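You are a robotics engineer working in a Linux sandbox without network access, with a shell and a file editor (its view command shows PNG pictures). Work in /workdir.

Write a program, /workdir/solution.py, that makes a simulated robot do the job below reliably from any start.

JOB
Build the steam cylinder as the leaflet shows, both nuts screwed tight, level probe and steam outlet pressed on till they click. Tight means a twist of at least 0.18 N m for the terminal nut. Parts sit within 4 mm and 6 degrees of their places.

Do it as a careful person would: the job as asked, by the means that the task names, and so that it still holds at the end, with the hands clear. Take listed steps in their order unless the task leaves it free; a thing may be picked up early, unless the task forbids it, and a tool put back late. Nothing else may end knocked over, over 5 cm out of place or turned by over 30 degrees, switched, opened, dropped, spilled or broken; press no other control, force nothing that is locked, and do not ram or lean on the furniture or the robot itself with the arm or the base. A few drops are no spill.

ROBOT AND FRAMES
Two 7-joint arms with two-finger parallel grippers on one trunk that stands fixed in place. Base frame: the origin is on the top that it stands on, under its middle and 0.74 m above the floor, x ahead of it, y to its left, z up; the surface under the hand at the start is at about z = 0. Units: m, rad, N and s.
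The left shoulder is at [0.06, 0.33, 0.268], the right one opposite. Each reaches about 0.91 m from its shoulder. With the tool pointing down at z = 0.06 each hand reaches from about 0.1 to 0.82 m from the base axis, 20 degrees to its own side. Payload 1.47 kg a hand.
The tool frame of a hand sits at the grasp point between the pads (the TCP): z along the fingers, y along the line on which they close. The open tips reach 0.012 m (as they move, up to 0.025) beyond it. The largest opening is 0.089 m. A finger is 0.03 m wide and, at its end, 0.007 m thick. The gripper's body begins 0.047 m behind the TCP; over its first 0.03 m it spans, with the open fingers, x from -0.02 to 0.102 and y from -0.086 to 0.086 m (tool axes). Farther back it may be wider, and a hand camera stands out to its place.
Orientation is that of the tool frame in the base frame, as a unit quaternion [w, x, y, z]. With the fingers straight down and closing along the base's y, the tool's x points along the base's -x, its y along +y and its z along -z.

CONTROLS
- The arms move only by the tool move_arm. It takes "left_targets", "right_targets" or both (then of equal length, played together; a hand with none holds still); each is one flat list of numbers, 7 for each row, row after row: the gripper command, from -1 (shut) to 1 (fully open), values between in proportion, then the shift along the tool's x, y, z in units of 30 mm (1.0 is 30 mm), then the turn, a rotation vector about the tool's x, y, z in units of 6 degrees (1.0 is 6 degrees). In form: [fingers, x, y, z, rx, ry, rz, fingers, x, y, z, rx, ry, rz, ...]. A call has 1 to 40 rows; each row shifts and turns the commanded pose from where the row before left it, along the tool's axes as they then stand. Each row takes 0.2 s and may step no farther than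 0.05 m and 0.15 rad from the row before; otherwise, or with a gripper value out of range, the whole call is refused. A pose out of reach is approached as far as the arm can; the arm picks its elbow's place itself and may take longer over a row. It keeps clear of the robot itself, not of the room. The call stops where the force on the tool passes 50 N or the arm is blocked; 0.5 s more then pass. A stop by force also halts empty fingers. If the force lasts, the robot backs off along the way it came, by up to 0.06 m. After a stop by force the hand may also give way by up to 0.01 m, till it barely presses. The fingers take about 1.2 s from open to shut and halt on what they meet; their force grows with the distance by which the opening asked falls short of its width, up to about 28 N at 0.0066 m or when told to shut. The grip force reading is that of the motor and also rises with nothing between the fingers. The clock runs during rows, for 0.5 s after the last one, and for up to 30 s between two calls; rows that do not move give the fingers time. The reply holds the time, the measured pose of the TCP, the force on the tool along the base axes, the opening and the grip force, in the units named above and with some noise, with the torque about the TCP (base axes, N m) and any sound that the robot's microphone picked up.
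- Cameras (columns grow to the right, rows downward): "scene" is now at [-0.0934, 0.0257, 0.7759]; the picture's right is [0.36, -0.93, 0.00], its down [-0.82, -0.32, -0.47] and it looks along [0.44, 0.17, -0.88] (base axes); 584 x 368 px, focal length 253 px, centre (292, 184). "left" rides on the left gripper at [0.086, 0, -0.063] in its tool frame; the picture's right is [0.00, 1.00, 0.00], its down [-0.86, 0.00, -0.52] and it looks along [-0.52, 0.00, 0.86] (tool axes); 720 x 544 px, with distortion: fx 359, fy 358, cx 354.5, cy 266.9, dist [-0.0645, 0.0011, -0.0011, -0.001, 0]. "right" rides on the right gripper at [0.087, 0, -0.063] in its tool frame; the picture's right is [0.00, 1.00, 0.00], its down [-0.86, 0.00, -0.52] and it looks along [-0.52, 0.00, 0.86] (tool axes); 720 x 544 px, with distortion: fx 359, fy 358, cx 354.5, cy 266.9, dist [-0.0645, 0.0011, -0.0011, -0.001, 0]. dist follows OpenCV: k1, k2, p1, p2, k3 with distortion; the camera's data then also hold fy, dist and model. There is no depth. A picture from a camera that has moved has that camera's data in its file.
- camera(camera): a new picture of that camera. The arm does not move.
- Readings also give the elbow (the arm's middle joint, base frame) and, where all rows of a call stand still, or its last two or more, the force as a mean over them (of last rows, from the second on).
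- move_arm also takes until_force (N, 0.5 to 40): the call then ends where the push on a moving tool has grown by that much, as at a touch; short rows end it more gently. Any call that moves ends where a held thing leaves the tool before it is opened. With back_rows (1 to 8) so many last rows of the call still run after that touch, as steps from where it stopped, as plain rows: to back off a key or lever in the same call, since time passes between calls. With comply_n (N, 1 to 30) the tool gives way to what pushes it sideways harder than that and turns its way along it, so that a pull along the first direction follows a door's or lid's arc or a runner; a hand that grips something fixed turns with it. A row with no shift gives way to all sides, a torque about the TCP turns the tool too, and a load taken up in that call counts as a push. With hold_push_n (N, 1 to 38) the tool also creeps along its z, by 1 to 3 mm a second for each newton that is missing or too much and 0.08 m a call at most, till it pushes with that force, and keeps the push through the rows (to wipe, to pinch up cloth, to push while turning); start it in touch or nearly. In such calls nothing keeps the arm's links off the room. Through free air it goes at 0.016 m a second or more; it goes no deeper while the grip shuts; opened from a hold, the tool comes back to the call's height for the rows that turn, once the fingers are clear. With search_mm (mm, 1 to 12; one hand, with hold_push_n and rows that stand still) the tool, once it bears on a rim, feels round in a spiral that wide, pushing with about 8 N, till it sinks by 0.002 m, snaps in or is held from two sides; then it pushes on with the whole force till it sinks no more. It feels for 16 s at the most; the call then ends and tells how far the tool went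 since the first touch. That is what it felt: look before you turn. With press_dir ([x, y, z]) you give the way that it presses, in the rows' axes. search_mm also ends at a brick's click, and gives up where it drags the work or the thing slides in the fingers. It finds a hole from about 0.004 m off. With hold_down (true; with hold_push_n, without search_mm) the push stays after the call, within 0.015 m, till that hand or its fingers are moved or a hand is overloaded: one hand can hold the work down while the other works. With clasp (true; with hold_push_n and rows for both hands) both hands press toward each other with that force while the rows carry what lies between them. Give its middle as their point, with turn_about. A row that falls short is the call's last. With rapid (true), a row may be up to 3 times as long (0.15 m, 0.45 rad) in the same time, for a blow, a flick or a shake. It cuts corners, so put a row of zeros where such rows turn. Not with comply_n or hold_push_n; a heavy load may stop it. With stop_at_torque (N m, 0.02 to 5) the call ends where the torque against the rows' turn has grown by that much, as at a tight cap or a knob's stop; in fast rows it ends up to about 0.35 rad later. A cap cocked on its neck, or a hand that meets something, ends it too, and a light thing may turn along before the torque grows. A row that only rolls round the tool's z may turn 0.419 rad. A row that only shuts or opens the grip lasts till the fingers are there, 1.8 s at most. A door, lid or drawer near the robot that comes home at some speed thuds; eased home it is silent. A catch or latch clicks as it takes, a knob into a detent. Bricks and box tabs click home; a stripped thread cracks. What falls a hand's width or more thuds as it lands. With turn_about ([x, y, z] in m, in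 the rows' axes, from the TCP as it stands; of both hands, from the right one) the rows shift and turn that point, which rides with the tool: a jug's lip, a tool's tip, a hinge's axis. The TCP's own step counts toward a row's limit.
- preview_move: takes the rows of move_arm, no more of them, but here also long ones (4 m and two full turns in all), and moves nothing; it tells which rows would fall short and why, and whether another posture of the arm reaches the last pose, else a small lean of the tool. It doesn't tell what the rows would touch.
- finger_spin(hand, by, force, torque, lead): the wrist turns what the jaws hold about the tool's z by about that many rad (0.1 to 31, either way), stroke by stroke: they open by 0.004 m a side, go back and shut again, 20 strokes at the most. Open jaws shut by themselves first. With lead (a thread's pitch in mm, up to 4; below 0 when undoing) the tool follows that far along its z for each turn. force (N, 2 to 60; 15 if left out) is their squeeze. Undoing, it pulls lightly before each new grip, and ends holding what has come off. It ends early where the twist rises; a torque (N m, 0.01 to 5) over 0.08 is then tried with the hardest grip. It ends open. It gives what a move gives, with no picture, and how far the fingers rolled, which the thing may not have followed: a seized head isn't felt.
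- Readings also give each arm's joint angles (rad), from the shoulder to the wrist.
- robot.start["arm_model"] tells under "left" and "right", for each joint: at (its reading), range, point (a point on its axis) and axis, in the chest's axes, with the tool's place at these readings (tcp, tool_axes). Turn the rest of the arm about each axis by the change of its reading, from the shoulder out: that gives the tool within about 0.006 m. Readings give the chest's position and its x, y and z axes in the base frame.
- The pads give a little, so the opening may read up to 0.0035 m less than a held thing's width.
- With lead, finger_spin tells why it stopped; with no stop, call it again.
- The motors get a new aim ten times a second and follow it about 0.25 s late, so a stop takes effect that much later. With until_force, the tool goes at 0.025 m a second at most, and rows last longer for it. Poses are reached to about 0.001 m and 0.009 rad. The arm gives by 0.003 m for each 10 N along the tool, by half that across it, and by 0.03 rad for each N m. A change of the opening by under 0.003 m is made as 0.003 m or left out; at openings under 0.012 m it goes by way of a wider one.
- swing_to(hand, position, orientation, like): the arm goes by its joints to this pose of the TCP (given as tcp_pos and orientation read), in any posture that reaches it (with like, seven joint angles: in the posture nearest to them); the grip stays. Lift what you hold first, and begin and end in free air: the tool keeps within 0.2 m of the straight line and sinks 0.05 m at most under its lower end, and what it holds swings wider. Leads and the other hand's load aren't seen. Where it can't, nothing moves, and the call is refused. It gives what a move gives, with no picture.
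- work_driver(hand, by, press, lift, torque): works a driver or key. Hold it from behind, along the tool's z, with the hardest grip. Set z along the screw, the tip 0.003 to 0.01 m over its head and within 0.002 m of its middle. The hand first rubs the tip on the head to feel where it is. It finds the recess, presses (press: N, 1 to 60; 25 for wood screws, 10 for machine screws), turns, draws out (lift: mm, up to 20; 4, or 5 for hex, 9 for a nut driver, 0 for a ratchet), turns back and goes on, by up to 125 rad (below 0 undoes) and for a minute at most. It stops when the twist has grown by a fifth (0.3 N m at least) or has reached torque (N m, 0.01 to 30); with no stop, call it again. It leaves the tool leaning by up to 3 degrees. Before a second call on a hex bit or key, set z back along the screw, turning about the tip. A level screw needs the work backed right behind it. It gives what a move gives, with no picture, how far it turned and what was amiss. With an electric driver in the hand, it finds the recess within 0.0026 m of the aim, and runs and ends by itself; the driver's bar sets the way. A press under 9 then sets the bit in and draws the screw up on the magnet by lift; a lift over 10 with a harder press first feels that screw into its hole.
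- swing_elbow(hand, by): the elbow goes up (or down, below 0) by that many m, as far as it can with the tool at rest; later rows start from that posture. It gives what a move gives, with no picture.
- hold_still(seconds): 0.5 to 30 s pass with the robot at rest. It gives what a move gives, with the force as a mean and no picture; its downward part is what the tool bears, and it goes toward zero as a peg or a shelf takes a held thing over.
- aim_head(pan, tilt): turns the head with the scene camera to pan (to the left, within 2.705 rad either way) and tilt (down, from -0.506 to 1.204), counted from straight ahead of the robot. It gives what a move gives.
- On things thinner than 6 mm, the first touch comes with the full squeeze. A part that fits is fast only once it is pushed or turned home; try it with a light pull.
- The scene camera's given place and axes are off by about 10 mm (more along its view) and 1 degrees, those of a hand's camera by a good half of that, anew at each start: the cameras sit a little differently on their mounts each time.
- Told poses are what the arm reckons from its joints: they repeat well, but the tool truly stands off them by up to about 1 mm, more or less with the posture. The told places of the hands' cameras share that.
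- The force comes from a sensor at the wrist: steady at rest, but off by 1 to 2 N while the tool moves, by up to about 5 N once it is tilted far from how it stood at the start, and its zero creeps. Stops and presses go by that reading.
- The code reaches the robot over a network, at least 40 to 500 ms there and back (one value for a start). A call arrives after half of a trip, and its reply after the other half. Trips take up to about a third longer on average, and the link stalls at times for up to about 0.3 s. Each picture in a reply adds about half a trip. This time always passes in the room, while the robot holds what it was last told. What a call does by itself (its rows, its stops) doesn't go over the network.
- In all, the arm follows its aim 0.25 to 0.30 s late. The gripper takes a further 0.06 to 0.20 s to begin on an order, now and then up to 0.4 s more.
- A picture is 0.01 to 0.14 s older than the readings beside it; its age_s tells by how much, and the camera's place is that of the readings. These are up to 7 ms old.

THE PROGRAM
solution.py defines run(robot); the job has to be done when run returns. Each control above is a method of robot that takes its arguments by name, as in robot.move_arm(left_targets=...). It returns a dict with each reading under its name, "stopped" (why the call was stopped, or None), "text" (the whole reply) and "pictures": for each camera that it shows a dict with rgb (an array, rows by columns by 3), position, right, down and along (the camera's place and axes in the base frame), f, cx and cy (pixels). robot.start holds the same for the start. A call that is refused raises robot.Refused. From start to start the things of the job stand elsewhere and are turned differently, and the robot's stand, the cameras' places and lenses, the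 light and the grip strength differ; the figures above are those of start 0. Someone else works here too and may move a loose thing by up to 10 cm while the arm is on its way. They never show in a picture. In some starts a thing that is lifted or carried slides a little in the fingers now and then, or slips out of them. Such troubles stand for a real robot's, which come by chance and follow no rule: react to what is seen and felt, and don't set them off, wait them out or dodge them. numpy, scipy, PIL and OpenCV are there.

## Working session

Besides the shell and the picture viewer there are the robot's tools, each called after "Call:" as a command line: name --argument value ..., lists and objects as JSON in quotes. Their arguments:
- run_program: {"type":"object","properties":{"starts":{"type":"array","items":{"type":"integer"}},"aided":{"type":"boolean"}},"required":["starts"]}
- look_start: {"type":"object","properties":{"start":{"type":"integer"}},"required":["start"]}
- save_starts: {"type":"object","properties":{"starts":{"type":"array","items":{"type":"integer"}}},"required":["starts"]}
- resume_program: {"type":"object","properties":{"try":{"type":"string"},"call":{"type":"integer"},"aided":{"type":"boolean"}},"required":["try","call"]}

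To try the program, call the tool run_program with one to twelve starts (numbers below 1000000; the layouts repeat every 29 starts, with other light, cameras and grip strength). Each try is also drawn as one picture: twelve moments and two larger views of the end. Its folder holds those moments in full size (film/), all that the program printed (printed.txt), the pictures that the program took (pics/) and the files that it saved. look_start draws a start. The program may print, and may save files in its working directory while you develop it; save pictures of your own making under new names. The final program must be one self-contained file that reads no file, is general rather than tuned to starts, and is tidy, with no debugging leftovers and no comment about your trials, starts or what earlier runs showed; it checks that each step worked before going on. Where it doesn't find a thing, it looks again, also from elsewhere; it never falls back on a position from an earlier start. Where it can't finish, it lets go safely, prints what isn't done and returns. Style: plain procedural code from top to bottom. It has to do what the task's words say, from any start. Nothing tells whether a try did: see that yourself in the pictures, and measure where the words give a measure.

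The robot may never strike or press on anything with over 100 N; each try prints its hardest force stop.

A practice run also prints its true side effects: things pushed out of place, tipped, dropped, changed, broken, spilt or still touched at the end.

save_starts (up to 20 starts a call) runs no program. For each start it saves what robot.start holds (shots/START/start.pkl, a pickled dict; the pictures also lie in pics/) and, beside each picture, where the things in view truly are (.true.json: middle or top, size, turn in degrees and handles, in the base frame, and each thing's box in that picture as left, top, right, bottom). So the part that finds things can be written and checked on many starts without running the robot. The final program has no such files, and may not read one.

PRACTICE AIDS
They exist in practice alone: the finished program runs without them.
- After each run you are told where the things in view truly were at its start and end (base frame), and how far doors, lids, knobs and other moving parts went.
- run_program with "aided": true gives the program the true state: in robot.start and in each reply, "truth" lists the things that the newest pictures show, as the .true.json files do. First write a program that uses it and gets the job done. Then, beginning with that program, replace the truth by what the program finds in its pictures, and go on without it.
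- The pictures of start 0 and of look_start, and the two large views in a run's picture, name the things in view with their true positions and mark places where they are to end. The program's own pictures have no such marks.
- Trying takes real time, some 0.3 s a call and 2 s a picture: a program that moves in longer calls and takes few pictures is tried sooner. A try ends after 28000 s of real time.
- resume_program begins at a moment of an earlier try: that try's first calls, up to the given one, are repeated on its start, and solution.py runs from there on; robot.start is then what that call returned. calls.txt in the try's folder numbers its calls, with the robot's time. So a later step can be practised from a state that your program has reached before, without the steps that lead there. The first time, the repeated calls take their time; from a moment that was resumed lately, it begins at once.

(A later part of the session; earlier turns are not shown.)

View /workdir/v1.png

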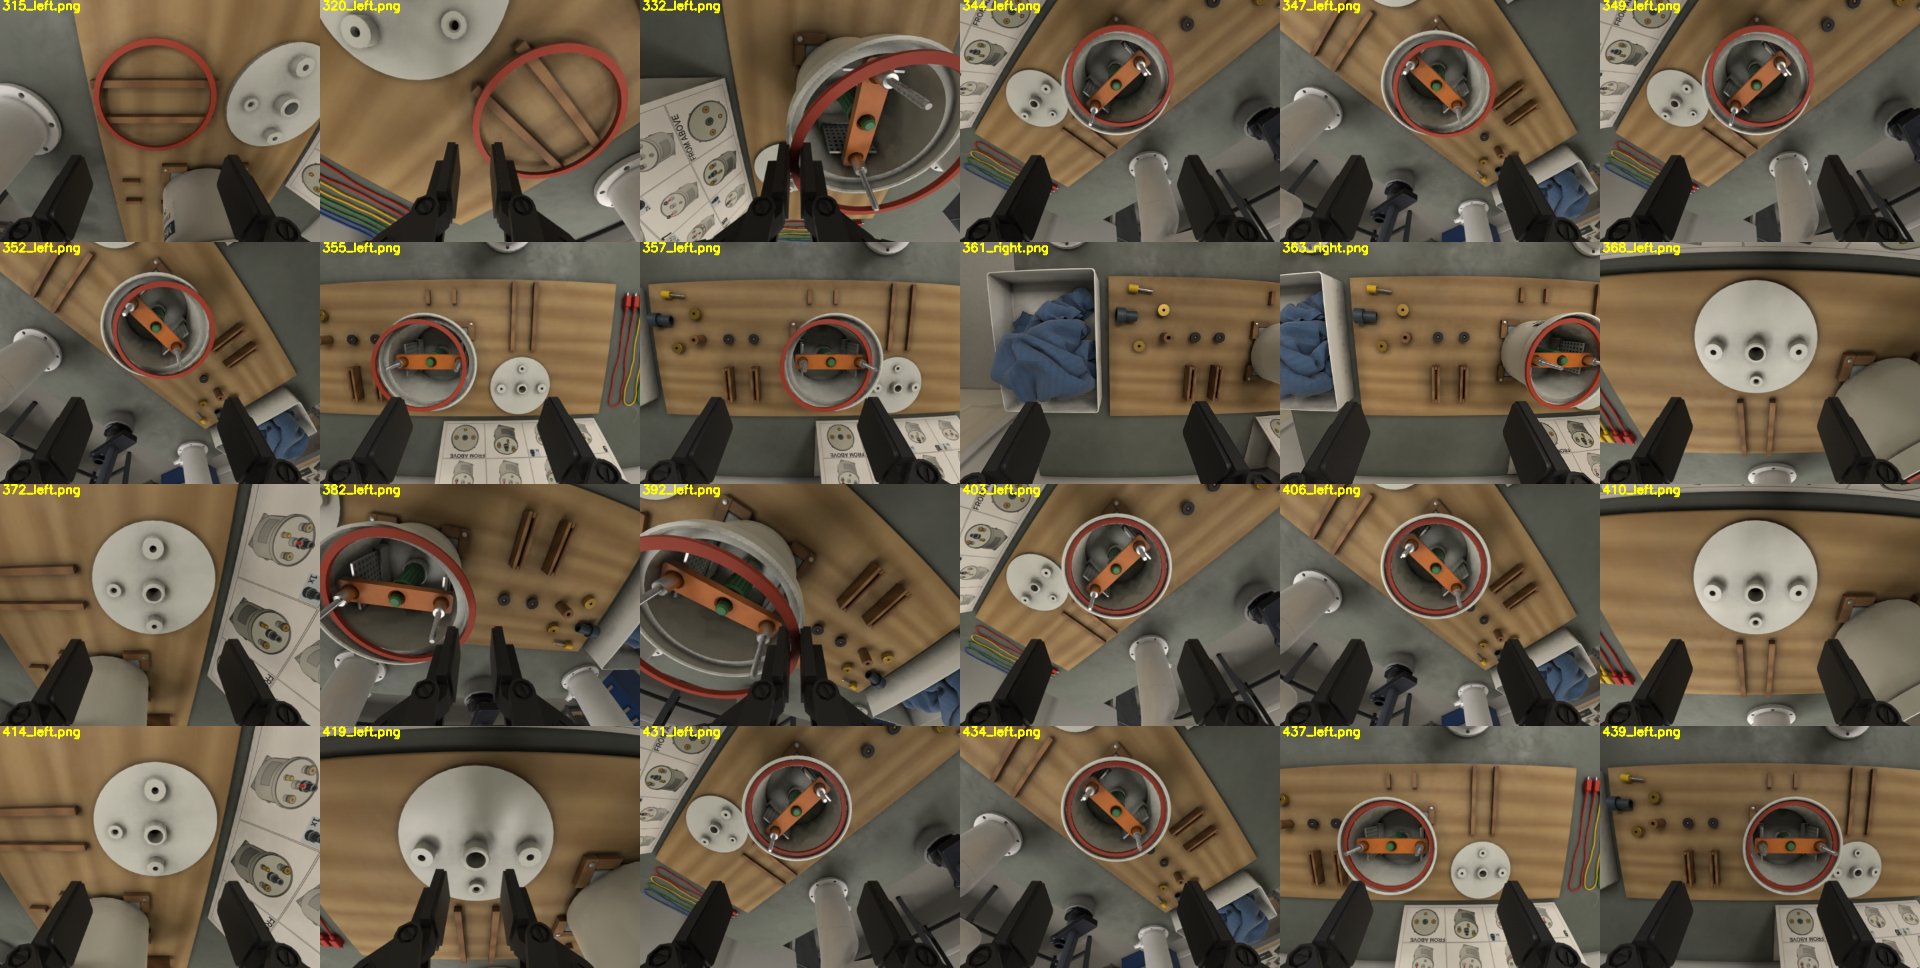

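View /workdir/v2.png

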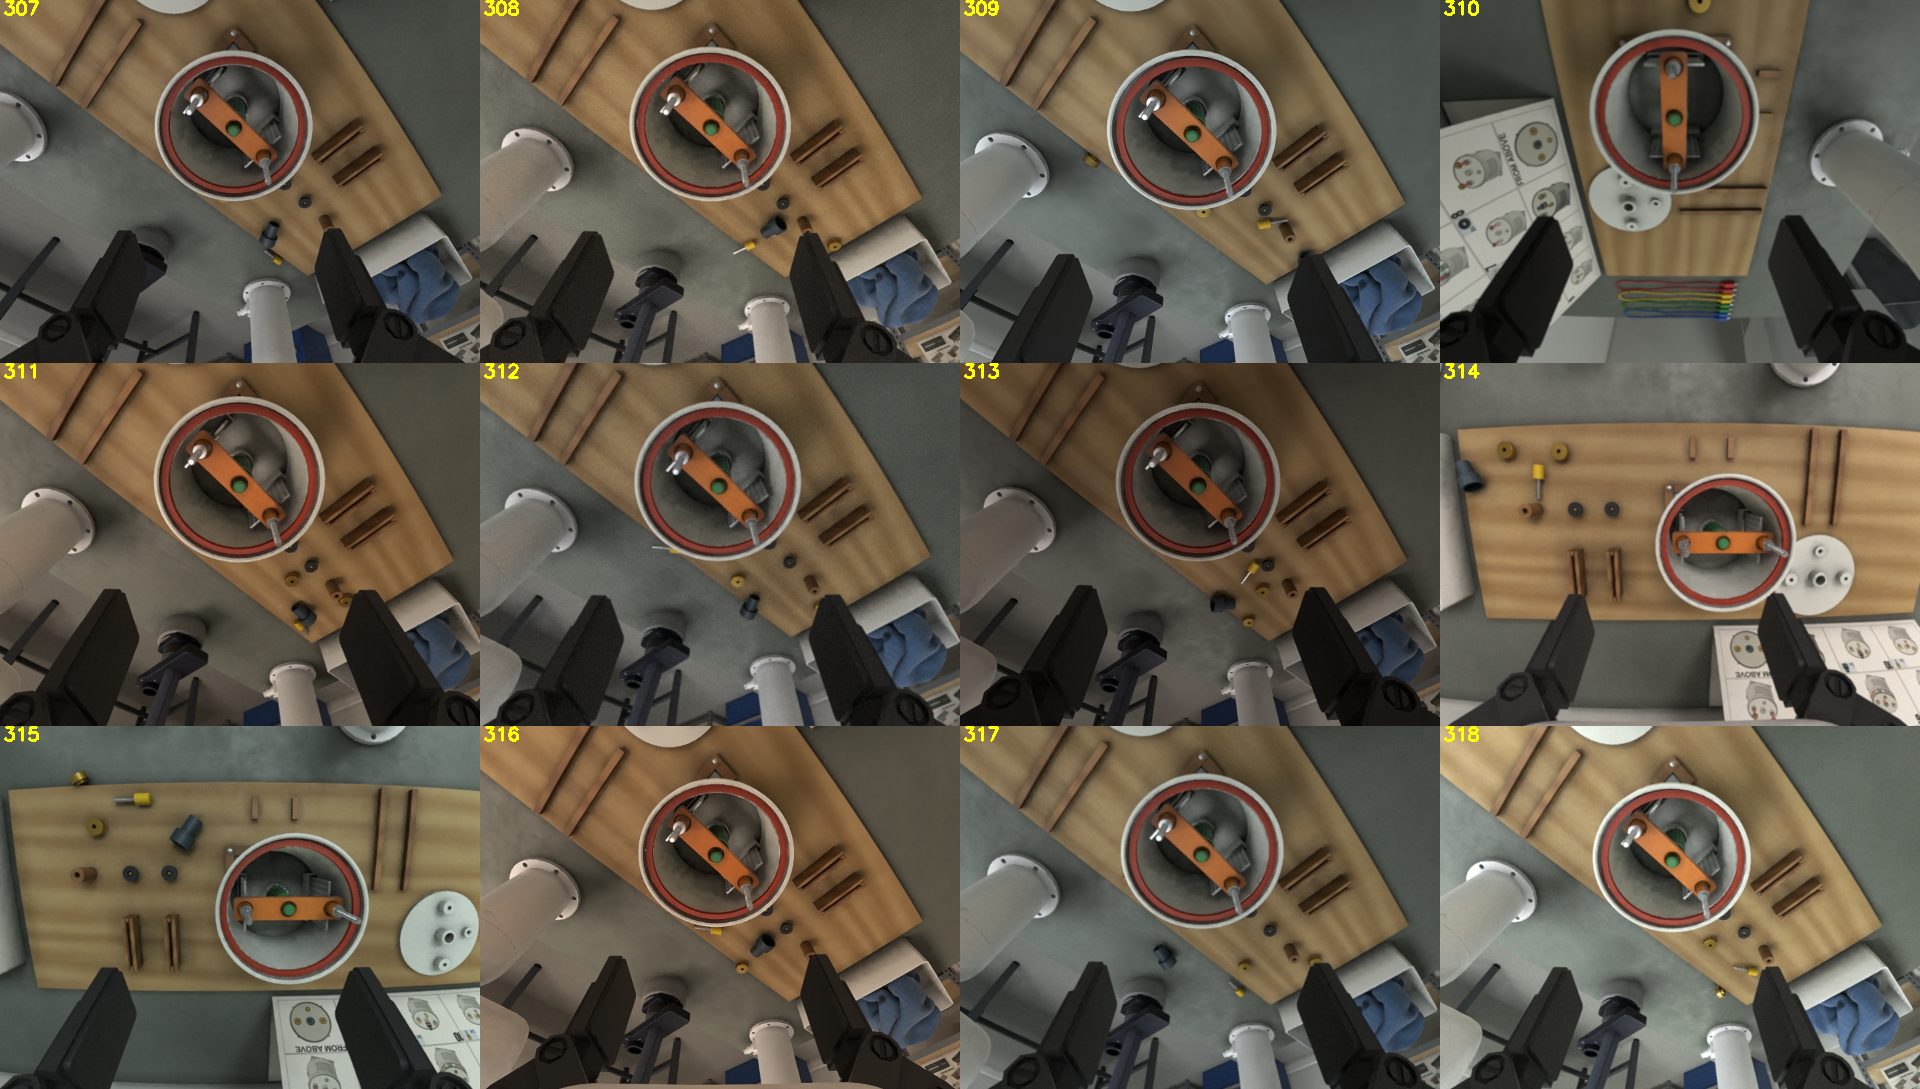

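```bash
cd /workdir && cmp solution.py final_056.py && echo same && python -m py_compile solution.py && wc -l solution.py && grep -nE "open\(|pickle|truth|imwrite|\.save\(|np\.load" solution.py | head
```

```text
same
1939 solution.py
```

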